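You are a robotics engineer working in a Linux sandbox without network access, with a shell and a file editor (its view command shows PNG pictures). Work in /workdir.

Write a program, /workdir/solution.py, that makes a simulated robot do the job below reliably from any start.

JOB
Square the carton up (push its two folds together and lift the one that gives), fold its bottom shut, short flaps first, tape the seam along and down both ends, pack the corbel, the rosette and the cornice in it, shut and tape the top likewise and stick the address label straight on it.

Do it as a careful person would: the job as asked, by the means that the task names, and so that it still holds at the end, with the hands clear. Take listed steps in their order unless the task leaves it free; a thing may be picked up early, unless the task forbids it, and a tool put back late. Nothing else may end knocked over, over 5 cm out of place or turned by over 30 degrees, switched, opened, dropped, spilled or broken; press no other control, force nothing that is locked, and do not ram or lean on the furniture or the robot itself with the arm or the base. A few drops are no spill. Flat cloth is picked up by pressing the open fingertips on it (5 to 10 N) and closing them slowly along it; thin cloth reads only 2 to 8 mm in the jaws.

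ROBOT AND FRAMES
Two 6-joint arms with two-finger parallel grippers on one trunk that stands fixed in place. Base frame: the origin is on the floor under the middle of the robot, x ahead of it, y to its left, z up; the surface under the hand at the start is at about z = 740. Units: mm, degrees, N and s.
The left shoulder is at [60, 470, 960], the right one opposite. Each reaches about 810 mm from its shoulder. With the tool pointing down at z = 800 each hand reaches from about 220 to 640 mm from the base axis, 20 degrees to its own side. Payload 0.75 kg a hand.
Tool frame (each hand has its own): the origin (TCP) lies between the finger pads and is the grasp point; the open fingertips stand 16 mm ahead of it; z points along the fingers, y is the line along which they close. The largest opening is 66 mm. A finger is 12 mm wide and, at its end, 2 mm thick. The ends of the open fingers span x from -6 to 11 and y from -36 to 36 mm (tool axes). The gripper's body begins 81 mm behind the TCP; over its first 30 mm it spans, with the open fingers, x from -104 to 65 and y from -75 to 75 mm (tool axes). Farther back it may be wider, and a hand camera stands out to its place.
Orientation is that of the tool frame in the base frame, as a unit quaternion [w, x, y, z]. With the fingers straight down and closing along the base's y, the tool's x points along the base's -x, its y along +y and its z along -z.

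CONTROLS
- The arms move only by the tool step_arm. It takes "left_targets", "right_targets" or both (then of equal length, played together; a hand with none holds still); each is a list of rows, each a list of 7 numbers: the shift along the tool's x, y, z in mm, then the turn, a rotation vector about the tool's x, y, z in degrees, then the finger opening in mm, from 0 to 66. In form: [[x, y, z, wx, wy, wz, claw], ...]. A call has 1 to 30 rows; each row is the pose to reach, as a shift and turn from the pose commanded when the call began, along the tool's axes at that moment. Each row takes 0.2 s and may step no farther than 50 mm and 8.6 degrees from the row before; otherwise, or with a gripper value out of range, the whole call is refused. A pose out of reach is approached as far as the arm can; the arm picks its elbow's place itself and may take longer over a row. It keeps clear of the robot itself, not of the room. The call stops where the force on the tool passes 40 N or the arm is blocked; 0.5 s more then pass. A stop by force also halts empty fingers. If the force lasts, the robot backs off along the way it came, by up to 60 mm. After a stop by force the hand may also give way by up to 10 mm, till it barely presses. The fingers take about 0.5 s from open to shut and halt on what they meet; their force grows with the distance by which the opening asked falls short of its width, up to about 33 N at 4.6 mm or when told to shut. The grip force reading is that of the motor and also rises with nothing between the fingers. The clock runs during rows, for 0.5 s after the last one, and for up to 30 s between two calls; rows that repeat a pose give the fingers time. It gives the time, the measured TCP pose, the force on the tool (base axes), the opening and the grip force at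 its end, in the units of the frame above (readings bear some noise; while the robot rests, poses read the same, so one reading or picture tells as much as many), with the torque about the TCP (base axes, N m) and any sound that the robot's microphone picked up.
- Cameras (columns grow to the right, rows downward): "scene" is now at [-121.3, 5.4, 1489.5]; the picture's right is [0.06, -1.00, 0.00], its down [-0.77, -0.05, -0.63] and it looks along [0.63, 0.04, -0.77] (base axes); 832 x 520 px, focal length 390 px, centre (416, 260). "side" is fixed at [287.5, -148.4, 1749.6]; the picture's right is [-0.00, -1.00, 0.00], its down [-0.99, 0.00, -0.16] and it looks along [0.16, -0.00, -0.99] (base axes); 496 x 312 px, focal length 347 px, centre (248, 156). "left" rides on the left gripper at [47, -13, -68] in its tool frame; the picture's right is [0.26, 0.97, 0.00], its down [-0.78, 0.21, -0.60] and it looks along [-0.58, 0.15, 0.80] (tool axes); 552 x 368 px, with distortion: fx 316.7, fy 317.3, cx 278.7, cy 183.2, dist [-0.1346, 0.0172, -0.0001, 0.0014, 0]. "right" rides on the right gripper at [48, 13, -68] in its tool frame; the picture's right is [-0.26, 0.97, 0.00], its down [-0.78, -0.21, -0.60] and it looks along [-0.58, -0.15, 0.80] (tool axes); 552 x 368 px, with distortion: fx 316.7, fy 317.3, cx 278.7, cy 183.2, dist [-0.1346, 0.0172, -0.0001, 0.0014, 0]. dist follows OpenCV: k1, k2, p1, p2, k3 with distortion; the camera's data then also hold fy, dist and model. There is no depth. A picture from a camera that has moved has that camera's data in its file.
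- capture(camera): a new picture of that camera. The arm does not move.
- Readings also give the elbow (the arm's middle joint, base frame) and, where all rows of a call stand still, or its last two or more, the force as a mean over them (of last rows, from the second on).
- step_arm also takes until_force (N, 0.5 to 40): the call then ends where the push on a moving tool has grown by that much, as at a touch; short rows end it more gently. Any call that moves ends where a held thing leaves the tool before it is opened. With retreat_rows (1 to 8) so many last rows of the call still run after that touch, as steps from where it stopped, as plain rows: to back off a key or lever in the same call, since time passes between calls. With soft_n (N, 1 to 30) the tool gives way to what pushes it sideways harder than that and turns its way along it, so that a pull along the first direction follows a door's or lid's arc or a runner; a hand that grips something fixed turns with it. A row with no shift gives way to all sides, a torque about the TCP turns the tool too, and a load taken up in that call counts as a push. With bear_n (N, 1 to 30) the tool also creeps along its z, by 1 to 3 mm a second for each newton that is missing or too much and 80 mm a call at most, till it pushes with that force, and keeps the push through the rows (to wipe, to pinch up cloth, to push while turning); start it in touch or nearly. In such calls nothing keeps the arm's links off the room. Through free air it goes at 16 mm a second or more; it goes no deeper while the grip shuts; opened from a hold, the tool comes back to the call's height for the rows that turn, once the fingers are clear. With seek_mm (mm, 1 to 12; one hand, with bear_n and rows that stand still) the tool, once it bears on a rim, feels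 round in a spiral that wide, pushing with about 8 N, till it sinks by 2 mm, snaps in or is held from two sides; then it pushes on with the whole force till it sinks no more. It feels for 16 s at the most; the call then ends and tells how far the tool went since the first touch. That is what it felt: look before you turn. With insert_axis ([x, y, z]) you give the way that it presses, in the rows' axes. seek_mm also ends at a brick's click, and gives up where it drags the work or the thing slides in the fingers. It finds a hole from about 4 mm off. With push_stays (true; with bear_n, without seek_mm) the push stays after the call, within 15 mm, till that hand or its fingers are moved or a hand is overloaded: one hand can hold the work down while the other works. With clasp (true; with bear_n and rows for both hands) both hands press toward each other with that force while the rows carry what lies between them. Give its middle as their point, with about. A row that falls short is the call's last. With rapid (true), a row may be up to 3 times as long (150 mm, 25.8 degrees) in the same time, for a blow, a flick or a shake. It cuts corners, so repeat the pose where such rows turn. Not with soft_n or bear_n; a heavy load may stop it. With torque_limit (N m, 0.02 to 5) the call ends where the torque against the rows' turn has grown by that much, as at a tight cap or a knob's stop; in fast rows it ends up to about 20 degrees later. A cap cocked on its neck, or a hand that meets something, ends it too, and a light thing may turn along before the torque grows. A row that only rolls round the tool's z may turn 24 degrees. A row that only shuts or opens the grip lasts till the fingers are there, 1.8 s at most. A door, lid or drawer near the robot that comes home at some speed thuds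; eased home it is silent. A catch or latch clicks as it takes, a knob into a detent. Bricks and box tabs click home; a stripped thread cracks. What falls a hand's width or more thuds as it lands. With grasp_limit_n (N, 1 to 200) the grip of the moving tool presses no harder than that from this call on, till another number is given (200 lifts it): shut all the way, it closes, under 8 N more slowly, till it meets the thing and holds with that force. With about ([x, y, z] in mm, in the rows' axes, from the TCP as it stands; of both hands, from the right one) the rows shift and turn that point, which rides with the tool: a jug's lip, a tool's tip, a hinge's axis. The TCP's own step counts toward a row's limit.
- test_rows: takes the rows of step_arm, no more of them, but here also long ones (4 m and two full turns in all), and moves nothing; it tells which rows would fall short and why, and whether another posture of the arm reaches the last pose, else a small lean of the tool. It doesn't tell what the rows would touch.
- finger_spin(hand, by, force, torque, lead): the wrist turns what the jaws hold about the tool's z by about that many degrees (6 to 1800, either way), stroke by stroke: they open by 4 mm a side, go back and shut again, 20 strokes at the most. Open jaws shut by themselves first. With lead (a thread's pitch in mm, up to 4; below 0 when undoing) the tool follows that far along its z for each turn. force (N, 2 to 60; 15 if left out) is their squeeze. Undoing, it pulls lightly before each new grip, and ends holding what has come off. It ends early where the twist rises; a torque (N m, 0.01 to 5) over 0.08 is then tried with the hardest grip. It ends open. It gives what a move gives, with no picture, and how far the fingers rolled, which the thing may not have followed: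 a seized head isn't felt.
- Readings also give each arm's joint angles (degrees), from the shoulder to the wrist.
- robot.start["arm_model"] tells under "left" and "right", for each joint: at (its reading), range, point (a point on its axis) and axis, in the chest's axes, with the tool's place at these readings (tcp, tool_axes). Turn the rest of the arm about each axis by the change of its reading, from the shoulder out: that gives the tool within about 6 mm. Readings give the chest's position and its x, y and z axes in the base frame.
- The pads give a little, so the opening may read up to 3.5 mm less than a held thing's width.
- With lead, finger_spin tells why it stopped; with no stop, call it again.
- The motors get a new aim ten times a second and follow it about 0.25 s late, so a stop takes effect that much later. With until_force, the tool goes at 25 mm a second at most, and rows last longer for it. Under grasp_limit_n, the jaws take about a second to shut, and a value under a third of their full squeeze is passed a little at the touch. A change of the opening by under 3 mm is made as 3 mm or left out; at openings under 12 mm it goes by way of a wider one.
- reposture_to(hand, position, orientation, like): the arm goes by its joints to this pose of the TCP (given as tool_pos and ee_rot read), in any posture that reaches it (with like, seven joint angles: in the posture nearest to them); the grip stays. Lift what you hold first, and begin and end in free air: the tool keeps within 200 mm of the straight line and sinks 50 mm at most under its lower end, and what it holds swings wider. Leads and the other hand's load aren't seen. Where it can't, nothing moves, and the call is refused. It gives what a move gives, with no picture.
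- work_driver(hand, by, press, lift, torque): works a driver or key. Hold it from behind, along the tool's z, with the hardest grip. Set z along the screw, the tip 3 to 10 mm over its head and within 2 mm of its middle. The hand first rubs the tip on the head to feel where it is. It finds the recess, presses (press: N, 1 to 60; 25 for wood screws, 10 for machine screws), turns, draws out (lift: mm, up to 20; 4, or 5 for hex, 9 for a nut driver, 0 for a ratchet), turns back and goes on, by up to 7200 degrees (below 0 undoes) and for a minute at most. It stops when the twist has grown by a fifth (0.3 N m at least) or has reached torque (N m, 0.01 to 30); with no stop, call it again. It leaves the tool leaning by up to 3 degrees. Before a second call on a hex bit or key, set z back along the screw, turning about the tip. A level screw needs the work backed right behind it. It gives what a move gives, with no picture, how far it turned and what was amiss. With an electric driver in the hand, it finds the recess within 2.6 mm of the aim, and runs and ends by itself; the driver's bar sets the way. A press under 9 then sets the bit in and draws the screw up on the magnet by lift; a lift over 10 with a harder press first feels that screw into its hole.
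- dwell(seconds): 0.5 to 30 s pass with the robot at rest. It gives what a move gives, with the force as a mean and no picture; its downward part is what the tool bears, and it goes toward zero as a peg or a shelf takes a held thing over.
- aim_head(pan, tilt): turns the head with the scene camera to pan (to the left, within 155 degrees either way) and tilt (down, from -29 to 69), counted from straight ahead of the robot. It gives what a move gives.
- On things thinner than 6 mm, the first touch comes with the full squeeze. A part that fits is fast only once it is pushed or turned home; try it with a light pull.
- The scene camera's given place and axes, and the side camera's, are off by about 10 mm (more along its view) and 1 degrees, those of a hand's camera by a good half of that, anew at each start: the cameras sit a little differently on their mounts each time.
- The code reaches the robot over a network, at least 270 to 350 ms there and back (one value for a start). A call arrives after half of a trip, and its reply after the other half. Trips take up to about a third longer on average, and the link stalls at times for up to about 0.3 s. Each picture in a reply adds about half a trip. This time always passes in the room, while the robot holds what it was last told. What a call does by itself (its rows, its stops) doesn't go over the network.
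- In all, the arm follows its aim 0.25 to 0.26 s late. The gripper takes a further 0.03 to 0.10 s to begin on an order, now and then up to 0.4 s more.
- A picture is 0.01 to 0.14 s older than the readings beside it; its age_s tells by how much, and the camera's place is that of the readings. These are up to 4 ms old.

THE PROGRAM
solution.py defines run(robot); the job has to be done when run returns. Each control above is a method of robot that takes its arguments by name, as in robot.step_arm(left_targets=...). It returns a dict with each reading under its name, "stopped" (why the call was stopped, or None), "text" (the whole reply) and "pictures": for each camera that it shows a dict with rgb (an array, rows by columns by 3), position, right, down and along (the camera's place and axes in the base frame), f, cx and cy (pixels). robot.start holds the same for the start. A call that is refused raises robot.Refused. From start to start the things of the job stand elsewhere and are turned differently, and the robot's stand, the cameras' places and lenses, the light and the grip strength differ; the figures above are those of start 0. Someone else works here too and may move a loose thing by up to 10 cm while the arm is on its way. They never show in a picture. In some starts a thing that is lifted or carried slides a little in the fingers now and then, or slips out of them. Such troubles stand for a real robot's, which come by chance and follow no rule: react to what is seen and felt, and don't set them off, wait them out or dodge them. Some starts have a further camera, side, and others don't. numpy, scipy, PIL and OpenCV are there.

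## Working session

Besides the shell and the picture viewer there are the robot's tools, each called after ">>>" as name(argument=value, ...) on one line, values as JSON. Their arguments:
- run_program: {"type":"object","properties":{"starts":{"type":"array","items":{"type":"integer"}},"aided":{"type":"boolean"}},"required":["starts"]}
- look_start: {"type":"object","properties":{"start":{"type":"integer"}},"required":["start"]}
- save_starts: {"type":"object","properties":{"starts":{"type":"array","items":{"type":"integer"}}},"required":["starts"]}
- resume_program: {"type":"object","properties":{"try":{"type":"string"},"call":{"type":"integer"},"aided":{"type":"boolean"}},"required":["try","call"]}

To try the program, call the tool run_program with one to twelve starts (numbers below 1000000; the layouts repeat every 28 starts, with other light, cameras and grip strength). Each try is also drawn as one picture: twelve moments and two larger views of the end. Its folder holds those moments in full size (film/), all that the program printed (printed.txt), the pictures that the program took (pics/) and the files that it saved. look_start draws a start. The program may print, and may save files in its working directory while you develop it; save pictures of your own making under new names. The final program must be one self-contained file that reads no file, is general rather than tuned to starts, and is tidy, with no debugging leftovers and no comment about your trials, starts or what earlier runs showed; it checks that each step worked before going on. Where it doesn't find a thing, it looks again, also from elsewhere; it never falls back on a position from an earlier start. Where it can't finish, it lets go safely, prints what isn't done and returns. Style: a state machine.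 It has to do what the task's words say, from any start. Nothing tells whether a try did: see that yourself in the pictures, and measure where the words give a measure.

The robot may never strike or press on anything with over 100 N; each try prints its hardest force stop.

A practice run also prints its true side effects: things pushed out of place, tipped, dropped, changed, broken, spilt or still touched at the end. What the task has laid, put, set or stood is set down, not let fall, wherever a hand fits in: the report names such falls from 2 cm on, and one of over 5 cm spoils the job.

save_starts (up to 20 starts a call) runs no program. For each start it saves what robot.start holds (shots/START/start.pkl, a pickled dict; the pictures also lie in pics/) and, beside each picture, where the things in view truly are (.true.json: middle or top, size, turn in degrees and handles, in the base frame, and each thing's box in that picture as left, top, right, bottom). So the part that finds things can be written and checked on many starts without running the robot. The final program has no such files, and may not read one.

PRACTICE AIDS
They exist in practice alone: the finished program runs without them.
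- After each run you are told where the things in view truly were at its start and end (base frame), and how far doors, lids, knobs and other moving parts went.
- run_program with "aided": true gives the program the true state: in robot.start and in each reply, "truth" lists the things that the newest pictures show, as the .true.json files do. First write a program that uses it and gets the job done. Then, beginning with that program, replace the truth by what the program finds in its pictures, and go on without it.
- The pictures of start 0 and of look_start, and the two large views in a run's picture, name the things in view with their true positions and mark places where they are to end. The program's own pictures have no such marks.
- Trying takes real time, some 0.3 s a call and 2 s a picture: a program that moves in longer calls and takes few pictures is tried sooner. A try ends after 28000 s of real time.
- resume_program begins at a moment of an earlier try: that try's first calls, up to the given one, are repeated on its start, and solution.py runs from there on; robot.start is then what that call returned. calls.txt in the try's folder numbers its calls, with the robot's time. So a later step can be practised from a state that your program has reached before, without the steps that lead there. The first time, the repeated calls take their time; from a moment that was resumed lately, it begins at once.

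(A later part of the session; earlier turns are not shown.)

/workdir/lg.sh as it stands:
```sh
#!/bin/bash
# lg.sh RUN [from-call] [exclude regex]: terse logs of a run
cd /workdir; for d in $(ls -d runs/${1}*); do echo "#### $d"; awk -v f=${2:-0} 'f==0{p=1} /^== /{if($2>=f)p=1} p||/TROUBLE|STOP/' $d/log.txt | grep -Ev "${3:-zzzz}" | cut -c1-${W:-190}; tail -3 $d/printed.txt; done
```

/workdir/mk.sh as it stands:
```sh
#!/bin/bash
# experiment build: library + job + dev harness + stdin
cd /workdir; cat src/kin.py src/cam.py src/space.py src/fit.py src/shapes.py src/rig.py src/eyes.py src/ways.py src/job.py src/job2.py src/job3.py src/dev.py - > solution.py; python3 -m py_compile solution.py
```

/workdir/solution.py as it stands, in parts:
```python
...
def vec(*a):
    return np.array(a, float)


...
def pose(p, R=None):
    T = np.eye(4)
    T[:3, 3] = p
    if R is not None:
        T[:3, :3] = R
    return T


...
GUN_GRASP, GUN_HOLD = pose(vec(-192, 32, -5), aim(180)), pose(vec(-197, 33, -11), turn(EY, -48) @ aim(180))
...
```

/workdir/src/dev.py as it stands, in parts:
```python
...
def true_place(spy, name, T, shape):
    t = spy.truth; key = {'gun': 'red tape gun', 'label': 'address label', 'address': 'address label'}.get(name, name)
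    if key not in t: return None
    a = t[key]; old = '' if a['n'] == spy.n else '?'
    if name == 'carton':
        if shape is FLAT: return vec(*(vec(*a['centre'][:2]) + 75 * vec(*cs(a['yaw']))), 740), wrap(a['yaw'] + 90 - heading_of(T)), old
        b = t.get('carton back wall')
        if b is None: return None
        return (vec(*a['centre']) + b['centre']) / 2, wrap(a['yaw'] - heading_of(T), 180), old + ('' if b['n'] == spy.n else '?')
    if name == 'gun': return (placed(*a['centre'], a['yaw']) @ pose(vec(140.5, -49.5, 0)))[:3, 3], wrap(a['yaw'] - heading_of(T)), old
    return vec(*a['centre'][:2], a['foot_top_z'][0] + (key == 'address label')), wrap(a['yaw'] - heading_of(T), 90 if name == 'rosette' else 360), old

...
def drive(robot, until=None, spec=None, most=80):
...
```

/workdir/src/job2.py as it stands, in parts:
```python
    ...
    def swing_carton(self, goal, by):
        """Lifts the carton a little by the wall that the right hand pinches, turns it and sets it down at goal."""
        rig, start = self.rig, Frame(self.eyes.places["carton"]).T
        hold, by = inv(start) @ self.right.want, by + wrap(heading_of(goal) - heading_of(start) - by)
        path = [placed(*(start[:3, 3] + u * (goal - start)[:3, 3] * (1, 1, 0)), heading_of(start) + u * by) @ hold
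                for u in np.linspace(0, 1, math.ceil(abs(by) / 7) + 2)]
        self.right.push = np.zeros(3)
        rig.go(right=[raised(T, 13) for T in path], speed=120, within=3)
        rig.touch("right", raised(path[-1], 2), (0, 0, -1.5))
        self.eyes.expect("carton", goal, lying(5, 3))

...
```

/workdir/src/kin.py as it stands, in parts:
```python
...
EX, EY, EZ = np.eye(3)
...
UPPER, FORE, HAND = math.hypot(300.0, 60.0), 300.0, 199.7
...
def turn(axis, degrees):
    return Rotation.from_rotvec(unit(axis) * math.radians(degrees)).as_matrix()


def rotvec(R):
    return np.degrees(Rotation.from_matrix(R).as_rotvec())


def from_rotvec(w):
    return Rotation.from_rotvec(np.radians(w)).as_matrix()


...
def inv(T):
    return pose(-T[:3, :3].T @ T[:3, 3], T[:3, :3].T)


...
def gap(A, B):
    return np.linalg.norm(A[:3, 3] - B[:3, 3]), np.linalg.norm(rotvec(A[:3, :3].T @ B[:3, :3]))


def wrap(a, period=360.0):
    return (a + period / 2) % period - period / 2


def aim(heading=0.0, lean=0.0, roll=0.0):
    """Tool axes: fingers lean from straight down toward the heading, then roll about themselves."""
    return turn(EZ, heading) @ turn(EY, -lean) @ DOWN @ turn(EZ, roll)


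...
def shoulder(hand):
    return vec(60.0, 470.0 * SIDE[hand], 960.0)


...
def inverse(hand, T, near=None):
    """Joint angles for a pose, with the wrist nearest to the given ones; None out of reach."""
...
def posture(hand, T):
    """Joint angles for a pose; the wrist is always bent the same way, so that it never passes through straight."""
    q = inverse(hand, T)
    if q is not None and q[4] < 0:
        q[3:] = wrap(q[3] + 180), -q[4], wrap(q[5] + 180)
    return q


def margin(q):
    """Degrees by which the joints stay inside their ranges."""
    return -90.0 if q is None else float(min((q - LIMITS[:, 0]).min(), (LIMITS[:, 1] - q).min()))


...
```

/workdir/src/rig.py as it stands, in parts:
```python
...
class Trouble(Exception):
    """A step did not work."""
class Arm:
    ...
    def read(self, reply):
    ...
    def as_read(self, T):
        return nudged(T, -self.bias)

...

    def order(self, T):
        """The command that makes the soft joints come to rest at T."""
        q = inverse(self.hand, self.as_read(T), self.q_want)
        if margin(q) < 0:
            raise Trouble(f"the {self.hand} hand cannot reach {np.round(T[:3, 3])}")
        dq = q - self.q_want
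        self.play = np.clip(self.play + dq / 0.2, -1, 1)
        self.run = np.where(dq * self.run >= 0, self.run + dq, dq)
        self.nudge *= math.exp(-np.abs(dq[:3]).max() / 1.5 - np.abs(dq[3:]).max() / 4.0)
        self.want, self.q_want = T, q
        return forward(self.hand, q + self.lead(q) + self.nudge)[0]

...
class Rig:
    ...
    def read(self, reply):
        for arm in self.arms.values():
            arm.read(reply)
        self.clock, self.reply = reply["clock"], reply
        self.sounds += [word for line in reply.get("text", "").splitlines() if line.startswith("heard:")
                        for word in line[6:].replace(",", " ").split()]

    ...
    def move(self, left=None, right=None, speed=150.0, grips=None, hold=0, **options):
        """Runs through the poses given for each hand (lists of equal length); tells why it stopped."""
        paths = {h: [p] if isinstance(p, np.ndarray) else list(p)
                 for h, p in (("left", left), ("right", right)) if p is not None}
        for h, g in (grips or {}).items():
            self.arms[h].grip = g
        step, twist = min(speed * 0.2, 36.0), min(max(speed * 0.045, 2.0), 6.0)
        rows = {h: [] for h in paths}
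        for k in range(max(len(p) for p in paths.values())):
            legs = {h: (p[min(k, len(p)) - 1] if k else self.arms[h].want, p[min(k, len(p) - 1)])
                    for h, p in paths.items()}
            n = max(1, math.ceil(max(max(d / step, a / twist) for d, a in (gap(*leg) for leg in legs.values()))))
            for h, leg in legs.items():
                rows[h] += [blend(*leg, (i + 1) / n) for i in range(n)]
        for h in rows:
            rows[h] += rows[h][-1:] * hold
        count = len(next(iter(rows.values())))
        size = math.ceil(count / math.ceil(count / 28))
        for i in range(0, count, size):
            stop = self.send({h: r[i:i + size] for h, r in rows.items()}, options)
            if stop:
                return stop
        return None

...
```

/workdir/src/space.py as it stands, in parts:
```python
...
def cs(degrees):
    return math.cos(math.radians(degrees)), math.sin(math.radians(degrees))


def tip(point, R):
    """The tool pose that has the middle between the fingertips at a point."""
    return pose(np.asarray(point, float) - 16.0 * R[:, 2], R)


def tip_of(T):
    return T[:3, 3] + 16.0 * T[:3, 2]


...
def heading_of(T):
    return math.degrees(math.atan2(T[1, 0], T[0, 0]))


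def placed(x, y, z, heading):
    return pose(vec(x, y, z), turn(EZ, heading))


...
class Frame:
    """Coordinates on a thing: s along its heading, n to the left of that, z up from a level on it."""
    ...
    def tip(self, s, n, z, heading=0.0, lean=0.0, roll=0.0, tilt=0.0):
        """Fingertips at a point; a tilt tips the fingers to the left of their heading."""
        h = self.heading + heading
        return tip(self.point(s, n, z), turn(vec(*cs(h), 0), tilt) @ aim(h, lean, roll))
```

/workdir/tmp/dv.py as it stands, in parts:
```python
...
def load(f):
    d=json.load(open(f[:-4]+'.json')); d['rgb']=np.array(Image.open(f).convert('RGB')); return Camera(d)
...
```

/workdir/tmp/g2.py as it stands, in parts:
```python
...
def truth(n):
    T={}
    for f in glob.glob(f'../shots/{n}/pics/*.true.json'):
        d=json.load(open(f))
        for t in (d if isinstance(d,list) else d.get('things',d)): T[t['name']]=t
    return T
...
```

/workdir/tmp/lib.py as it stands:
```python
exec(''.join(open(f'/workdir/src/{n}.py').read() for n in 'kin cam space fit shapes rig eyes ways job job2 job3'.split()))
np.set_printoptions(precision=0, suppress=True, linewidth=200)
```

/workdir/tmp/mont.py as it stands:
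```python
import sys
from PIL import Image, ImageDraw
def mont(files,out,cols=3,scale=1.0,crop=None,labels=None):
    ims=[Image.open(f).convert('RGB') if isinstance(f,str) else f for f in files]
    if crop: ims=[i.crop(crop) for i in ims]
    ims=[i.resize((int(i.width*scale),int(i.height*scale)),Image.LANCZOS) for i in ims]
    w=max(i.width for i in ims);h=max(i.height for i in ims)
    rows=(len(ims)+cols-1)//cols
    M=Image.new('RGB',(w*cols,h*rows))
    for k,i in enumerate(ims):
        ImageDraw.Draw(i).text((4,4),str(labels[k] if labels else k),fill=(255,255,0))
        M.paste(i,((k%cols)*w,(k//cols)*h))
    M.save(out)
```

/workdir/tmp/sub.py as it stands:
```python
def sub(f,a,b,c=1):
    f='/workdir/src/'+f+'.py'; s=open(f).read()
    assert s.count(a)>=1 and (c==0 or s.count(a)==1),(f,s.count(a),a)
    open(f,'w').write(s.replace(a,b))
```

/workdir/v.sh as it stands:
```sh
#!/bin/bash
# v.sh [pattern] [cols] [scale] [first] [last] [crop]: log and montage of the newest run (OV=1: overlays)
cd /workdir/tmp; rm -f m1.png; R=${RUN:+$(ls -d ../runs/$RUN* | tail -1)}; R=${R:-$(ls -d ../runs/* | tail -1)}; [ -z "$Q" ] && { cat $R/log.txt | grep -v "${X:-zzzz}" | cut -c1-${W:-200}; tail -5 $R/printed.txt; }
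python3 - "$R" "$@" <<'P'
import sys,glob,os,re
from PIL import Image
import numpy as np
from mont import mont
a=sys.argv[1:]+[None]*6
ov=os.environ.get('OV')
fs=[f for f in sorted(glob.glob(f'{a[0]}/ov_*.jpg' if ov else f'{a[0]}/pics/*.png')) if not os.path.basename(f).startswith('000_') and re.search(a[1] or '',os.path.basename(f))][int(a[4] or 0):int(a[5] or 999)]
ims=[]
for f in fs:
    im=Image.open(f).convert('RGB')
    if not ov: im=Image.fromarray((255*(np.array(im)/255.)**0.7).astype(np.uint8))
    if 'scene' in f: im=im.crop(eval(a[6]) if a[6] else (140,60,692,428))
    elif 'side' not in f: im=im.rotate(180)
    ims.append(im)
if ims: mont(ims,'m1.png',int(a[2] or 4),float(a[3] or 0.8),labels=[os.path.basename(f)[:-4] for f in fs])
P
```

>>> resume_program(try="runs/053_start17", call=32, aided=true)

```text
start 17: the program crashed; ended at 73 s after 0 calls; force stops 0; side effects: cast rosette is still touched; picture: runs/054_start17/film.png
truly, at the start (base frame, mm): carton middle [397.0, -106.0, 742.0], turned -80.0 degrees; corbel middle [592.0, 59.0, 765.0], turned -117.0 degrees; carton inside top [355.0, -113.0, 818.0], turned -80.0 degrees; rosette middle [294.0, 133.0, 751.0], turned -31.0 degrees; cornice middle [418.0, 132.0, 757.0], turned 150.0 degrees; address label middle [627.0, -389.0, 815.0], turned -93.0 degrees; carton back bottom flap middle [339.0, -269.0, 751.0], turned to 0.0 degrees (shut 90.0, open 0.0); carton back wall middle [424.0, -253.0, 751.0], turned to 178.0 degrees (shut 90.0, open 0.0); carton front bottom flap middle [312.0, -121.0, 742.0], turned to 0.0 degrees (shut 90.0, open 0.0); carton left bottom flap middle [310.0, -91.0, 748.0], turned to 0.0 degrees (shut 90.0, open 0.0); carton left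 wall middle [391.0, -76.0, 748.0], turned to 2.0 degrees (shut 90.0, open 0.0); carton back top flap middle [509.0, -238.0, 751.0], turned to 0.0 degrees (shut 90.0, open 0.0); carton front top flap middle [482.0, -90.0, 742.0], turned to 0.0 degrees (shut 90.0, open 0.0); carton left top flap middle [472.0, -61.0, 748.0], turned to 0.0 degrees (shut 90.0, open 0.0); brass wing nut middle [320.0, 228.0, 750.0], turned -90.0 degrees; red tape gun middle [404.0, -468.0, 769.0], turned 8.0 degrees
truly, at the end (base frame, mm): carton middle [397.0, -106.0, 742.0], turned -80.0 degrees; corbel middle [592.0, 59.0, 765.0], turned -117.0 degrees; carton inside top [355.0, -113.0, 818.0], turned -80.0 degrees; rosette middle [50.0, -6.0, 844.0], turned -179.0 degrees; cornice middle [418.0, 132.0, 757.0], turned 150.0 degrees; address label middle [627.0, -389.0, 815.0], turned -93.0 degrees; brass wing nut middle [390.0, 228.0, 750.0], turned -90.0 degrees; brass wing nut middle [320.0, 228.0, 750.0], turned -90.0 degrees; push knob middle [475.0, 230.0, 763.0], turned -90.0 degrees; green pillar middle [405.0, 300.0, 789.0], turned -90.0 degrees; cheek block middle [310.0, 298.0, 760.0], turned -90.0 degrees; red pillar middle [405.0, 360.0, 784.0], turned -90.0 degrees; cheek block middle [310.0, 360.0, 760.0], turned -90.0 degrees; carton left wall middle [391.0, -76.0, 748.0], turned to 2.0 degrees (shut 90.0, open 0.0); carton left top flap middle [472.0, -61.0, 748.0], turned to 0.0 degrees (shut 90.0, open 0.0); brace middle [485.0, 385.0, 745.0], turned -90.0 degrees
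truly, parts that move: carton back bottom flap turns from 90 (shut) to 0 (open) degrees: 0 at the start, 0 to 0 on the way, 0 at the end; carton back wall turns from 90 (shut) to 0 (open) degrees: 178 at the start, 178 to 178 on the way, 178 at the end; carton front bottom flap turns from 90 (shut) to 0 (open) degrees: 0 at the start, 0 to 0 on the way, 0 at the end; carton left bottom flap turns from 90 (shut) to 0 (open) degrees: 0 at the start, 0 to 0 on the way, 0 at the end; carton left wall turns from 90 (shut) to 0 (open) degrees: 2 at the start, 2 to 2 on the way, 2 at the end; carton back top flap turns from 90 (shut) to 0 (open) degrees: 0 at the start, 0 to 0 on the way, 0 at the end; carton front top flap turns from 90 (shut) to 0 (open) degrees: 0 at the start, 0 to 0 on the way, 0 at the end; carton left top flap turns from 90 (shut) to 0 (open) degrees: 0 at the start, 0 to 0 on the way, 0 at the end
Traceback (most recent call last):
  File "solution.py", line 1867, in run
    def run(robot): drive(robot)
                    ~~~~~^^^^^^^
  File "solution.py", line 1848, in drive
    job = resume(robot, spec) if robot.start['clock'] > 1 else Job(Spy(robot))
          ~~~~~~^^^^^^^^^^^^^
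  File "solution.py", line 1841, in resume
    _, _, f, p, truth = min(found, key=lambda x: (round(x[0], 1), -x[1]))
                        ~~~^^^^^^^^^^^^^^^^^^^^^^^^^^^^^^^^^^^^^^^^^^^^^^
ValueError: min() iterable argument is empty
```

```bash
cd /workdir && W=230 ./lg.sh 054; tail -3 runs/053*/calls.txt
```

```text
#### runs/054_start17
    _, _, f, p, truth = min(found, key=lambda x: (round(x[0], 1), -x[1]))
                        ~~~^^^^^^^^^^^^^^^^^^^^^^^^^^^^^^^^^^^^^^^^^^^^^^
ValueError: min() iterable argument is empty
197 422.1 s step_arm
198 423.5 s step_arm
199 423.8 s capture
```

>>> resume_program(try="runs/053_start17", call=196, aided=true)

```text
start 17: the program ran to its end; ended at 451 s after 12 calls; force stops 0; side effects: sample carton back is still touched; sample carton back bottom is still touched; cast corbel is still touched; cast rosette is still touched; cast cornice is still touched; picture: runs/055_start17/film.png
truly, at the start (base frame, mm): carton middle [397.0, -106.0, 742.0], turned -80.0 degrees; corbel middle [592.0, 59.0, 765.0], turned -117.0 degrees; carton inside top [355.0, -113.0, 818.0], turned -80.0 degrees; rosette middle [294.0, 133.0, 751.0], turned -31.0 degrees; cornice middle [418.0, 132.0, 757.0], turned 150.0 degrees; address label middle [627.0, -389.0, 815.0], turned -93.0 degrees; carton back bottom flap middle [339.0, -269.0, 751.0], turned to 0.0 degrees (shut 90.0, open 0.0); carton back wall middle [424.0, -253.0, 751.0], turned to 178.0 degrees (shut 90.0, open 0.0); carton front bottom flap middle [312.0, -121.0, 742.0], turned to 0.0 degrees (shut 90.0, open 0.0); carton left bottom flap middle [310.0, -91.0, 748.0], turned to 0.0 degrees (shut 90.0, open 0.0); carton left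 wall middle [391.0, -76.0, 748.0], turned to 2.0 degrees (shut 90.0, open 0.0); carton back top flap middle [509.0, -238.0, 751.0], turned to 0.0 degrees (shut 90.0, open 0.0); carton front top flap middle [482.0, -90.0, 742.0], turned to 0.0 degrees (shut 90.0, open 0.0); carton left top flap middle [472.0, -61.0, 748.0], turned to 0.0 degrees (shut 90.0, open 0.0); brass wing nut middle [320.0, 228.0, 750.0], turned -90.0 degrees; red tape gun middle [404.0, -468.0, 769.0], turned 8.0 degrees
truly, at the end (base frame, mm): carton middle [449.0, -50.0, 879.0], turned 116.0 degrees; corbel middle [-6.0, -129.0, 858.0], turned 91.0 degrees; carton inside top [381.0, -85.0, 922.0], turned 116.0 degrees; rosette middle [50.0, -6.0, 844.0], turned -179.0 degrees; cornice middle [-5.0, 125.0, 850.0], turned 91.0 degrees; address label middle [627.0, -389.0, 815.0], turned -93.0 degrees; carton back bottom flap middle [310.0, -112.0, 968.0], turned to 0.0 degrees (shut 90.0, open 0.0); carton back wall middle [306.0, -108.0, 882.0], turned to 93.6 degrees (shut 90.0, open 0.0); carton right bottom flap middle [335.0, 13.0, 969.0], turned to 0.0 degrees (shut 90.0, open 0.0); carton left bottom flap middle [414.0, -151.0, 893.0], turned to 134.4 degrees (shut 90.0, open 0.0); carton right wall middle [331.0, 17.0, 887.0], turned to 86.4 degrees (shut 90.0, open 0.0); carton left wall middle [423.0, -175.0, 874.0], turned to 86.4 degrees (shut 90.0, open 0.0); carton back top flap middle [303.0, -104.0, 796.0], turned to 0.0 degrees (shut 90.0, open 0.0); carton front bottom flap middle [453.0, -54.0, 965.0], turned to -1.4 degrees (shut 90.0, open 0.0); carton left top flap middle [420.0, -171.0, 792.0], turned to 0.0 degrees (shut 90.0, open 0.0); carton right top flap middle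 [328.0, 21.0, 804.0], turned to -0.0 degrees (shut 90.0, open 0.0)
truly, parts that move: carton back bottom flap turns from 90 (shut) to 0 (open) degrees: 0 at the start, 0 to 0 on the way, 0 at the end; carton back wall turns from 90 (shut) to 0 (open) degrees: 178 at the start, 89.1 to 178 on the way, 93.6 at the end; carton front bottom flap turns from 90 (shut) to 0 (open) degrees: 0 at the start, -3.4 to 0.2 on the way, -1.4 at the end; carton left bottom flap turns from 90 (shut) to 0 (open) degrees: 0 at the start, 0 to 160.8 on the way, 134.4 at the end; carton left wall turns from 90 (shut) to 0 (open) degrees: 2 at the start, 2 to 90.9 on the way, 86.4 at the end; carton back top flap turns from 90 (shut) to 0 (open) degrees: 0 at the start, 0 to 0 on the way, 0 at the end; carton front top flap turns from 90 (shut) to 0 (open) degrees: 0 at the start, 0 to 0 on the way, 0 at the end; carton left top flap turns from 90 (shut) to 0 (open) degrees: 0 at the start, 0 to 0 on the way, 0 at the end
```

```bash
cd /workdir && W=230 ./lg.sh 055
```

```text
#### runs/055_start17
resumed /workdir/runs/053_start17/mark_0196.pkl
TROUBLE Trouble('the right hand cannot reach [315. -49. 935.]') crease_first:1528 swing_carton:1496 go:761 move:715 send:721 order:634
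bias scene [  1.4  -3.3 -16.5  -0.   -0.1  -0.4] left [ 0.5  0.3  3.4  0.4 -2.4 -4.1] right [-0.9 -0.1 -1.6 -1.4 -1.1  4.7] cpu 1
```

```bash
cd /workdir && grep '^#' runs/033*/log.txt | cut -c1-130 | head -22; cat > tmp/w2.py <<'E'
exec(open('/workdir/tmp/lib.py').read())
for h in (-65,-60,-55,-41):
  F=Frame(placed(378,-85,912,h))
  print(h,[posture('right',F.tip(76.5*cs(a)[0],76.5*cs(a)[1],-10,a,0,-90)) for a in (90,0,-90)])
E
python3 tmp/w2.py
```

```text
#127 over: c[300, -94, 864] y-66.0 t89 L=82 B=98 R=82 b[39 -0 -4 0 ] t[0 -0 0? 0 ]  | l e[-2  0 -1] F[ 2 -4 -3] r e[0 1 4] F[ 9 10
#129 near45: c[298, -103, 864] y-65.0 t90 L=86 B=94 R=86 b[57 -0 -2 0 ] t[0 -0 0? 0 ]  | l e[ 0 -1 -3] F[-8 13 -1] r e[-6  4  3] F
#131 near90: c[299, -106, 864] y-65.0 t90 L=87 B=93 R=87 b[89 -0 -2 0 ] t[0 -0? 1 0 ]  | l e[-1  2 -3] F[ 2 -2  8] r e[-6  5  3] F
#134 creased: c[311, -125, 864] y-64.0 t90 L=91 B=89 R=91 b[163 -0 -1 0 ] t[0 -0? 0 0 ]  | l e[0 0 0] F[-2  4  0] r e[0 0 0] F[-3 
#137 short: c[305, -112, 864] y-65.0 t90 L=87 B=93 R=87 b[130 -0 -1 0 ] t[0 -0 0? 0 ]  | l e[ 0 -3 -4] F[  5 -11   0] r e[0 0 0] F
#142 turned: c[452, -55, 865] y114.0 t90 L=87 B=93 R=87 b[129 -0 -1 0 ] t[0 -0 0? -0 ]  | l e[ 0 -1 -4] F[ 3 -5 -1] r e[0 5 4] F[0
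#147 over: c[451, -53, 865] y114.0 t90 L=87 B=93 R=87 b[128 -0 -1 0 ] t[0 -0 0? -0 ]  | l e[ 1 -1  1] F[  7 -10  -1] r e[-1  6  3]
#149 near45: c[455, -60, 864] y112.0 t90 L=87 B=93 R=87 b[128 44 -1 0 ] t[0 -0 0? 0 ]  | l e[ 2 -1 -1] F[-8 14  0] r e[2 4 2] F[1 
#151 near90: c[455, -60, 864] y112.0 t90 L=87 B=93 R=87 b[117 81 -1 -3 ] t[0? -0 1 0 ]  | l e[2 0 3] F[-2  6 13] r e[2 3 2] F[ 2 -
#154 creased: c[459, -64, 864] y112.0 t90 L=87 B=93 R=87 b[92 160 -1 -2 ] t[0? -0 1 0 ]  | l e[0 0 0] F[ 2 -2  1] r e[0 0 0] F[1 2
#157 short: c[458, -64, 864] y112.0 t90 L=87 B=93 R=87 b[92 97 -1 -2 ] t[0 -0 1? 0 ]  | l e[ 2 -4  1] F[  7 -10   1] r e[0 0 0] F[
#163 first0: c[458, -64, 864] y112.0 t90 L=87 B=93 R=87 b[92 97 -1 -2 ] t[0 -0 1? 0 ]  | l e[ 0 -1  0] F[ 2 -2  3] r e[0 0 0] F[2 
#165 first30: c[457, -63, 865] y113.0 t90 L=87 B=93 R=87 b[92 97 28 -1 ] t[0 -0 1? 1 ]  | l e[12  8 -2] F[14 -6  3] r e[-2 -1  0] 
#167 first60: c[456, -63, 864] y113.0 t90 L=87 B=93 R=87 b[92 97 46 -1 ] t[0 -0 1? 2 ]  | l e[21 13  3] F[11 -4  8] r e[-2 -1  0] 
#169 first90: c[456, -62, 864] y113.0 t90 L=87 B=93 R=87 b[92 96 88 -1 ] t[0? -0 0 2 ]  | l e[20 11  2] F[ 5  1 10] r e[-2 -1  0] 
#172 press: c[456, -62, 864] y113.0 t90 L=87 B=93 R=87 b[92 96 90 -1 ] t[0? -0 0 2 ]  | l e[18 10  0] F[ 4  2 25] r e[-2 -1  0] F[
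#177 second30: c[458, -62, 864] y113.0 t90 L=87 B=93 R=87 b[92 96 90 25 ] t[0 -0 2 4? ]  | l e[20 11  0] F[ 0  6 20] r e[-1  3 -1]
#179 second60: c[458, -62, 864] y113.0 t90 L=87 B=93 R=87 b[92 96 90 58 ] t[0 -0 2 4? ]  | l e[20 11  0] F[ 1  7 21] r e[-1  3 -2]
#181 second90: c[457, -62, 864] y113.0 t90 L=87 B=93 R=87 b[92 96 90 89 ] t[0 -0 1 4? ]  | l e[19 10  0] F[ 0  7 22] r e[-1  3 -2]
#193 shut: c[459, -62, 864] y113.0 t90 L=87 B=93 R=87 b[92 96 90 90 ] t[0? -0 2 -0 ]  | l e[ 0  3 -1] F[-4  7 26] r e[ 0 -2  0] F[
-65 [array([ 47.,  51.,  37.,  -0.,  93., -68.]), array([42., 26., 81.,  0., 73., 17.]), array([ 55.,  18.,  93.,   0.,  69., 120.])]
-60 [array([ 48.,  52.,  35.,  -0.,  93., -72.]), array([42., 27., 79.,  0., 74., 12.]), array([ 54.,  18.,  94.,   0.,  69., 114.])]
-55 [array([ 48.,  52.,  33.,  -0.,  94., -77.]), array([42., 28., 77.,  0., 75.,  7.]), array([ 53.,  17.,  94.,   0.,  68., 108.])]
-41 [array([ 50.,  54.,  31.,  -0.,  95., -89.]), array([42., 32., 70., -0., 78., -7.]), array([51., 17., 95.,  0., 68., 92.])]
```

```bash
cd /workdir && python3 - <<'E'
exec(open('tmp/sub.py').read())
sub('job2','by + wrap(heading_of(goal) - heading_of(start) - by)','by + wrap(heading_of(goal) - heading_of(start), 180)')
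sub('rig','''        for h in rows:
            rows[h] += rows[h][-1:] * hold
''','''        for h in rows:
            self.arms[h].check(rows[h])
            rows[h] += rows[h][-1:] * hold
''')
sub('rig','''    def order(self, T):
        """The command that makes the soft joints come to rest at T."""
        q = inverse(self.hand, self.as_read(T), self.q_want)
        if margin(q) < 0:
            raise Trouble(f"the {self.hand} hand cannot reach {np.round(T[:3, 3])}")
''','''    def check(self, path):
        q = self.q_want
        for T in path:
            q = inverse(self.hand, self.as_read(T), q)
            if margin(q) < 0:
                raise Trouble(f"the {self.hand} hand cannot reach {np.round(tip_of(T))}")

    def order(self, T):
        """The command that makes the soft joints come to rest at T."""
        q = inverse(self.hand, self.as_read(T), self.q_want)
''')
E
./mk.sh <<'E'
def run(robot): drive(robot)
E
```

```text
(no output)
```

>>> resume_program(try="runs/053_start17", call=196, aided=true)

```text
start 17: the program ran to its end; ended at 627 s after 101 calls; force stops 1, the hardest at 40 N; side effects: carton taper is still touched; cast corbel is still touched; cast rosette is still touched; cast cornice is still touched; picture: runs/056_start17/film.png
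truly, at the start (base frame, mm): carton middle [397.0, -106.0, 742.0], turned -80.0 degrees; corbel middle [592.0, 59.0, 765.0], turned -117.0 degrees; carton inside top [355.0, -113.0, 818.0], turned -80.0 degrees; rosette middle [294.0, 133.0, 751.0], turned -31.0 degrees; cornice middle [418.0, 132.0, 757.0], turned 150.0 degrees; address label middle [627.0, -389.0, 815.0], turned -93.0 degrees; carton back bottom flap middle [339.0, -269.0, 751.0], turned to 0.0 degrees (shut 90.0, open 0.0); carton back wall middle [424.0, -253.0, 751.0], turned to 178.0 degrees (shut 90.0, open 0.0); carton front bottom flap middle [312.0, -121.0, 742.0], turned to 0.0 degrees (shut 90.0, open 0.0); carton left bottom flap middle [310.0, -91.0, 748.0], turned to 0.0 degrees (shut 90.0, open 0.0); carton left wall middle [391.0, -76.0, 748.0], turned to 2.0 degrees (shut 90.0, open 0.0); carton back top flap middle [509.0, -238.0, 751.0], turned to 0.0 degrees (shut 90.0, open 0.0); carton front top flap middle [482.0, -90.0, 742.0], turned to 0.0 degrees (shut 90.0, open 0.0); carton left top flap middle [472.0, -61.0, 748.0], turned to 0.0 degrees (shut 90.0, open 0.0); brass wing nut middle [320.0, 228.0, 750.0], turned -90.0 degrees; red tape gun middle [404.0, -468.0, 769.0], turned 8.0 degrees
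truly, at the end (base frame, mm): carton middle [434.0, -78.0, 864.0], turned 141.0 degrees; corbel middle [-6.0, -129.0, 858.0], turned 91.0 degrees; carton inside top [385.0, -137.0, 906.0], turned 141.0 degrees; rosette middle [50.0, -6.0, 844.0], turned -179.0 degrees; cornice middle [-5.0, 125.0, 850.0], turned 91.0 degrees; address label middle [627.0, -389.0, 815.0], turned -93.0 degrees; red tape gun middle [306.0, -87.0, 1180.0], turned -139.0 degrees; carton right bottom flap middle [328.0, -93.0, 908.0], turned to 90.4 degrees (shut 90.0, open 0.0); carton front bottom flap middle [410.0, -107.0, 912.0], turned to 90.3 degrees (shut 90.0, open 0.0); carton back bottom flap middle [356.0, -163.0, 912.0], turned to 90.3 degrees (shut 90.0, open 0.0); carton right wall middle [300.0, -68.0, 864.0], turned to 87.4 degrees (shut 90.0, open 0.0); carton left bottom flap middle [437.0, -177.0, 908.0], turned to 90.1 degrees (shut 90.0, open 0.0); carton back wall middle [332.0, -193.0, 864.0], turned to 92.6 degrees (shut 90.0, open 0.0); carton left wall middle [466.0, -203.0, 864.0], turned to 87.4 degrees (shut 90.0, open 0.0); carton right top flap middle [300.0, -68.0, 782.0], turned to -0.0 degrees (shut 90.0, open 0.0); carton front top flap middle [433.0, -78.0, 778.0], turned to 1.5 degrees (shut 90.0, open 0.0)
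truly, parts that move: carton back bottom flap turns from 90 (shut) to 0 (open) degrees: 0 at the start, -1.9 to 90.4 on the way, 90.3 at the end; carton back wall turns from 90 (shut) to 0 (open) degrees: 178 at the start, 91.5 to 178 on the way, 92.6 at the end; carton front bottom flap turns from 90 (shut) to 0 (open) degrees: 0 at the start, -3.4 to 90.4 on the way, 90.3 at the end; carton left bottom flap turns from 90 (shut) to 0 (open) degrees: 0 at the start, 0 to 160.4 on the way, 90.1 at the end; carton left wall turns from 90 (shut) to 0 (open) degrees: 2 at the start, 2 to 88.5 on the way, 87.4 at the end; carton back top flap turns from 90 (shut) to 0 (open) degrees: 0 at the start, -0.6 to 7.6 on the way, 2.9 at the end; carton front top flap turns from 90 (shut) to 0 (open) degrees: 0 at the start, -6.1 to 1.6 on the way, 1.5 at the end; carton left top flap turns from 90 (shut) to 0 (open) degrees: 0 at the start, 0 to 0 on the way, 0 at the end
```

```bash
cd /workdir && W=230 ./lg.sh 056
```

```text
#### runs/056_start17
resumed /workdir/runs/053_start17/mark_0196.pkl
  touch 214 right True at-T (-4 4 -7) tip (305 -107 901) bias (0 0 -4 -2 -1 5) F (-2 1 9)
  215 s carton ok q0.69 n63 at(374 -67 864) h-65 tw(-5 21 -1 0 0 0) err(1 3 -2) -2 c(444 -40 866) y117.0 t90 L=86 b[135 0 -1 0] t[0 -0 1? -0] 
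== 216 t461 crease_second
  touch 232 right True at-T (-1 -1 -4) tip (336 -193 899) bias (0 0 -4 -2 -1 5) F (-4 -3 8)
  233 s carton ok q0.70 n112 at(381 -128 864) h-40 tw(3 -4 1 0 0 1) err(-1 3 0) -1 c(433 -74 864) y141.0 t90 L=87 b[86 102 -1 -1] t[0 -0 1? -0] 
== 234 t491 fold_bottom
  236 l carton NO q0.36 n31 at(381 -128 864) h-40 tw(1 1 0 0 1 0) err(-2 3 0) -1 c(433 -74 864) y141.0 t90 L=87 b[86 102 -1 -1] t[0 -0 1? -0] 
  256 s carton ok q0.69 n90 at(374 -135 864) h-40 tw(-8 -7 0 1 0 0) err(-2 5 1) -1 c(426 -82 864) y141.0 t90 L=87 b[90 90 90 90] t[0? -0 -6 8] 
== 257 t533 tape_bottom
  261 r gun ok q0.85 n87 at(547 -494 769) h7 tw(12 -6 1 -1 -1 0) err(-3 3 0) -1
  276 s carton ok q0.65 n85 at(374 -135 864) h-40 tw(-1 -1 1 0 0 0) err(-2 5 1) -1 c(427 -83 864) y141.0 t90 L=87? b[90 90 90 90] t[0? -0 -6 8] 
  276 s gun ok q0.72 n58 at(462 -302 948) h-177 tw(-28 -66 3 -18 9 11) err(30 -18 -101) -1
  277 l carton ok q0.56 n81 at(374 -136 864) h-40 tw(9 -4 -3 0 0 0) err(-2 4 0) -1 c(427 -83 864) y141.0 t90 L=87? b[90 90 90 90] t[0? -0 -6 8] 
  277 l gun NO q0.42 n29 at(463 -302 948) h-176 tw(-3 1 3 0 0 0) err(31 -18 -101) -0
    280 heard: rip tape_bottom:1679 tape:1646 roll:1638
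    281 heard: rip tape_bottom:1679 tape:1647 roll:1638
    284 heard: rip, rip tape_bottom:1679 tape:1650 roll:1638
   STOP 290 ['stopped in row 5 (left hand): the force on the tool passed its limit at 40 N (the readings are '] tape_bottom:1679 tape:1655
    291 heard: rip, rip tape_bottom:1679 tape:1656 roll:1638
    296 heard: snap tape_bottom:1679 tape:1661 roll:1638
TROUBLE Trouble('the right hand cannot reach [ 430. -476.  942.]') tape_bottom:1679 tape:1664 put_gun_back:1668 transit:1117
bias scene [  4.8  -3.1 -15.8   0.   -0.3  -0.6] left [-0.8 -0.4  3.5  0.4 -2.4 -3.9] right [-2.1 -0.1 -1.  -1.2 -0.8  4.9] cpu 7
```

```bash
cd /workdir && Q=1 OV=1 ./v.sh '02(36|61|76|77)' 2 1.0; grep -n -A22 'def gun_true' runs/041*/solution.py | head -40; python3 - <<'E'
import pickle,glob
exec(open('/workdir/tmp/lib.py').read())
t=pickle.load(open('/workdir/runs/056_start17/eye_0276.pkl','rb'))[3]; print(t['red tape gun'])
import json
for f in sorted(glob.glob('/workdir/shots/*/pics/000_scene.true.json'),key=lambda f:int(f.split('/')[3])):
    T=json.load(open(f)); T=T if isinstance(T,list) else T.get('things',T)
    g=[a for a in T if a['name']=='red tape gun']; l=[a for a in T if a['name']=='address label']
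    if g and l:
        G=placed(*g[0]['centre'],g[0]['yaw'])@pose(vec(140.5,-49.5,0)); P=G@GUN_GRASP
        print(f.split('/')[3], G[:2,3], g[0]['yaw'], 'q5', round(posture('right',P)[5]), 'label', l[0]['centre'][:2], l[0]['yaw'],end=' | ')
E
```

```text
505:def gun_true(rig, guess):
506-    """Roller frame of the gun from the truth."""
507-    from scipy.optimize import least_squares
508-    t = rig.robot.truth['red tape gun']; c = vec(*t['centre']); d = vec(*t['handles'][0]) - c
509-    def res(w):
510-        Rm = guess[:3, :3] @ from_rotvec(w); a = Rm[:, 0]
511-        return np.r_[Rm @ vec(-93.7, -17.7, 0) - d, 2 * (math.degrees(math.acos(np.clip(Rm[2, 2], -1, 1))) - t['tilt']),
512-                     2 * math.hypot(a[0], a[1]) * wrap(math.degrees(math.atan2(a[1], a[0])) - t['yaw']) * (abs(a[2]) < 0.9), 0.01 * w]
513-    r = least_squares(res, np.zeros(3)); Rm = guess[:3, :3] @ from_rotvec(r.x)
514-    return pose(c, Rm) @ pose(vec(140.5, -49.5, 0)), np.abs(r.fun).max()
515-def run(robot):
516-    rig,x=resume(robot,'039','side'); L,R=rig.left,rig.right
517-    dry=type(robot).__name__=='Fake'; K,h=stood2(rig); G=[x['G']]; Z=175; say(K[:3,3],h)
518-    def kv(*a): return K[:3,:3]@vec(*a)
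519-    def gun(take=False):
520-        if dry: return
521-        Gw,e=gun_true(rig,R.at@inv(G[0])); g=inv(Gw)@R.at; k=inv(K)@Gw
522-        say('   roller',k[:3,3],'read',(inv(K)@R.at@inv(G[0]))[:3,3],'psi',round(math.degrees(math.atan2(k[0,0],-k[2,0]))),'axis',k[:3,2].round(2).tolist(),'slip',rotvec(G[0][:3,:3].T@g[:3,:3]),'op',R.opening,'M',(K[:3,:3].T@R.moment).round(2).tolist())
523-    def gp(s,z,psi,n=0):
524-        c,sn=cs(psi); a=vec(sn,0,-c); b=vec(c,0,sn)
525-        return K@pose(vec(s,n,z),np.c_[a,b,np.cross(a,b)])@G[0]
526-    L.push=vec(0,0,-15); rig.move(L.want,hold=1)
527-    rig.move(right=gp(-90,Z+13,35,5),speed=50); show(rig,'top',('scene',)); gun()
{'name': 'red tape gun', 'centre': [576.0, -323.0, 1049.0], 'size': [307.0, 125.0, 58.0], 'yaw': -176.0, 'tilt': 69, 'foot_top_z': [886.0, 1213.0], 'handles': [[619.0, -309.0, 1133.0]], 'n': 276}
0 [ 590. -616.] 2.0 q5 158 label [635.0, -415.0] -90.0 | 2 [ 524. -550.] -2.0 q5 173 label [631.0, -391.0] -93.0 | 3 [ 548. -591.] 2.0 q5 160 label [589.0, -370.0] -94.0 | 5 [ 520. -533.] 5.0 q5 165 label [617.0, -387.0] -74.0 | 10 [ 540. -566.] 2.0 q5 164 label [585.0, -365.0] -90.0 | 12 [ 540. -566.] 2.0 q5 164 label [585.0, -365.0] -90.0 | 14 [ 619. -521.] 7.0 q5 166 label [702.0, -372.0] -94.0 | 15 [ 591. -566.] 2.0 q5 166 label [635.0, -365.0] -90.0 | 16 [ 531. -531.] 9.0 q5 159 label [615.0, -380.0] -101.0 | 17 [ 550. -497.] 8.0 q5 168 label [627.0, -389.0] -93.0 | 19 [ 520. -507.] 9.0 q5 163 label [643.0, -368.0] -90.0 | 21 [ 523. -566.] -11.0 q5 -175 label [617.0, -372.0] -101.0 | 25 [ 540. -566.] 2.0 q5 164 label [585.0, -365.0] -90.0 | 26 [ 590. -566.] 2.0 q5 166 label [635.0, -365.0] -90.0 | 27 [ 580. -514.] 13.0 q5 157 label [670.0, -378.0] -98.0 | 
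```

View /workdir/tmp/m1.png

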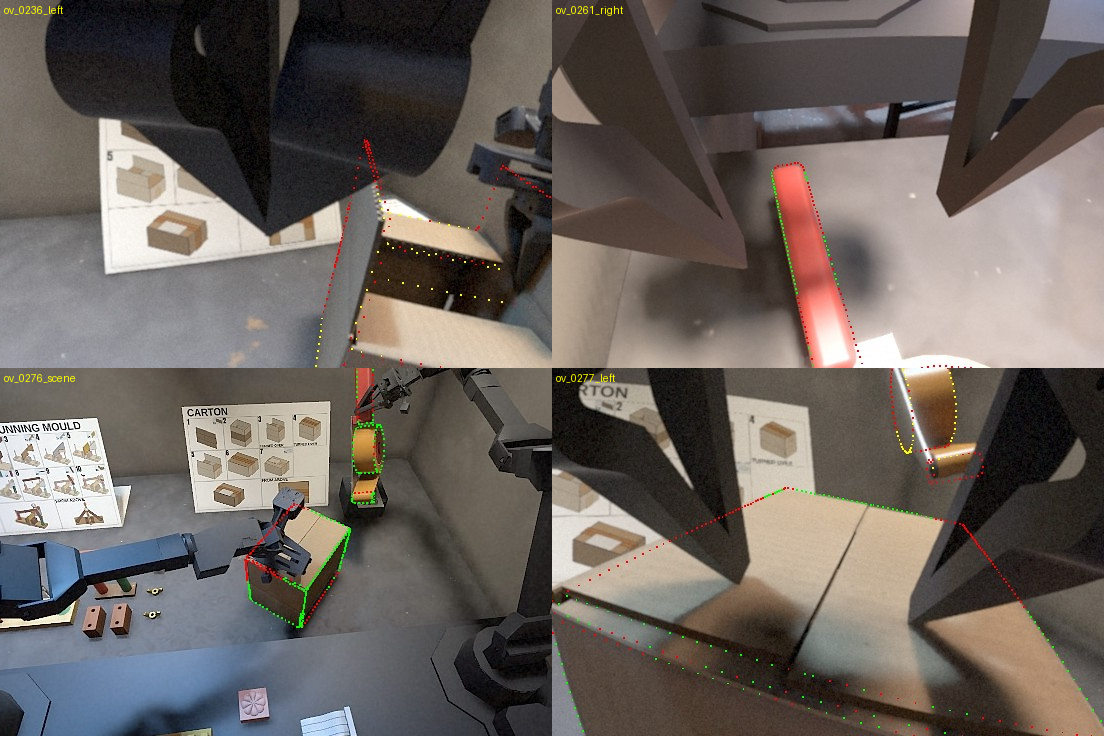

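```bash
cd /workdir && cat >> src/dev.py <<'E'
def gun_true(spy, guess):
    from scipy.optimize import least_squares
    t = spy.truth['red tape gun']; c = vec(*t['centre']); d = vec(*t['handles'][0]) - c
    def res(w):
        Rm = guess[:3, :3] @ from_rotvec(w); a = Rm[:, 0]
        return np.r_[Rm @ vec(-93.7, -17.7, 0) - d, 2 * (math.degrees(math.acos(np.clip(Rm[2, 2], -1, 1))) - t['tilt']),
                     2 * math.hypot(a[0], a[1]) * wrap(math.degrees(math.atan2(a[1], a[0])) - t['yaw']) * (abs(a[2]) < 0.9), 0.01 * w]
    return pose(c, guess[:3, :3] @ from_rotvec(least_squares(res, np.zeros(3)).x)) @ pose(vec(140.5, -49.5, 0))
E
python3 - <<'E'
exec(open('/workdir/tmp/sub.py').read())
sub('dev',"return (placed(*a['centre'], a['yaw']) @ pose(vec(140.5, -49.5, 0)))[:3, 3], wrap(a['yaw'] - heading_of(T)), old","G = gun_true(spy, T); return G[:3, 3], gap(G, T)[1], old")
E
cat > tmp/w3.py <<'E'
exec(open('/workdir/tmp/lib.py').read())
import pickle
from scipy.optimize import least_squares
s=open('/workdir/src/dev.py').read(); exec(s[s.index('def gun_true'):])
class S: truth=pickle.load(open('/workdir/runs/056_start17/eye_0276.pkl','rb'))[3]
e=pickle.load(open('/workdir/runs/056_start17/eye_0277.pkl','rb'))[0][3]
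at=e['rig'][3]['right'][3]['at'] if e['rig'][3]['right'][0]=='__obj' else None
G=gun_true(S,e['places']['gun']); g=inv(G)@at
print('true hold',g[:3,3],rotvec(g[:3,:3]@aim(180).T),'est-true',e['places']['gun'][:3,3]-G[:3,3],gap(G,e['places']['gun']))
st=[(155,30,-30),(140,-35,-32),(121,22,-32),(103,13,-25),(15,13,-15),(-90,13,35),(-125,13,48),(-130,-5,56),(-121,-62,56),(-170,10,20),(-140,110,0)]
for c,h in (((378,-125),-41),((429,-95),-36)):
 for Z in (175,101):
  for dr in (48,58,69):
    hold=pose(vec(-197,33,-11),turn(EY,-dr)@aim(180)); out=[]
    for s_,z,p in st:
        a,k=cs(p); T=placed(*c,740+Z,h)@pose(vec(s_,0,z),np.c_[(k,0,-a),(a,0,k),(0,-1,0)])@hold
        q=posture('right',T); w=np.linalg.norm(T[:3,3]-HAND*T[:3,2]-shoulder('right'))
        out.append(f'{w:.0f}/{q[4]:.0f}' if q is not None else f'{w:.0f}/--')
    print(c,Z,dr,*out)
E
python3 tmp/w3.py
```

```text
true hold [-195.   31.   -4.] [ -1. -24.  -2.] est-true [  3.  -0. -11.] (np.float64(11.281702053573678), np.float64(2.5891398892182163))
(378, -125) 175 48 573/85 540/76 551/80 526/72 478/57 504/72 538/84 545/87 523/83 519/69 545/72
(378, -125) 175 58 605/105 572/88 583/94 559/85 512/71 538/84 572/96 578/99 557/93 553/83 579/90
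(378, -125) 175 69 639/-- 606/-- 618/-- 594/103 549/87 574/100 607/-- 614/-- 592/107 588/101 614/--
(378, -125) 101 48 543/75 517/69 521/72 493/63 436/46 469/64 512/78 526/83 512/79 480/59 492/57
(378, -125) 101 58 574/88 548/79 553/83 525/74 471/58 503/74 545/88 559/93 545/88 513/71 526/72
(378, -125) 101 69 608/-- 582/94 587/99 560/88 508/73 539/88 581/102 595/108 580/101 549/85 562/89
(429, -95) 175 48 647/-- 617/-- 625/-- 597/85 539/65 514/64 536/75 538/78 517/74 530/64 572/75
(429, -95) 175 58 679/-- 648/-- 657/-- 630/-- 572/81 549/78 571/89 573/91 552/85 564/80 607/--
(429, -95) 175 69 712/-- 682/-- 691/-- 664/-- 609/-- 586/96 608/-- 610/-- 589/100 601/102 643/--
(429, -95) 101 48 620/-- 598/82 598/85 568/73 502/53 480/56 510/69 519/74 506/71 492/53 522/57
(429, -95) 101 58 651/-- 628/-- 630/-- 600/90 535/67 514/68 544/81 554/85 540/80 526/66 556/74
(429, -95) 101 69 684/-- 661/-- 664/-- 634/-- 572/84 552/83 581/96 590/100 576/94 563/83 594/96
```

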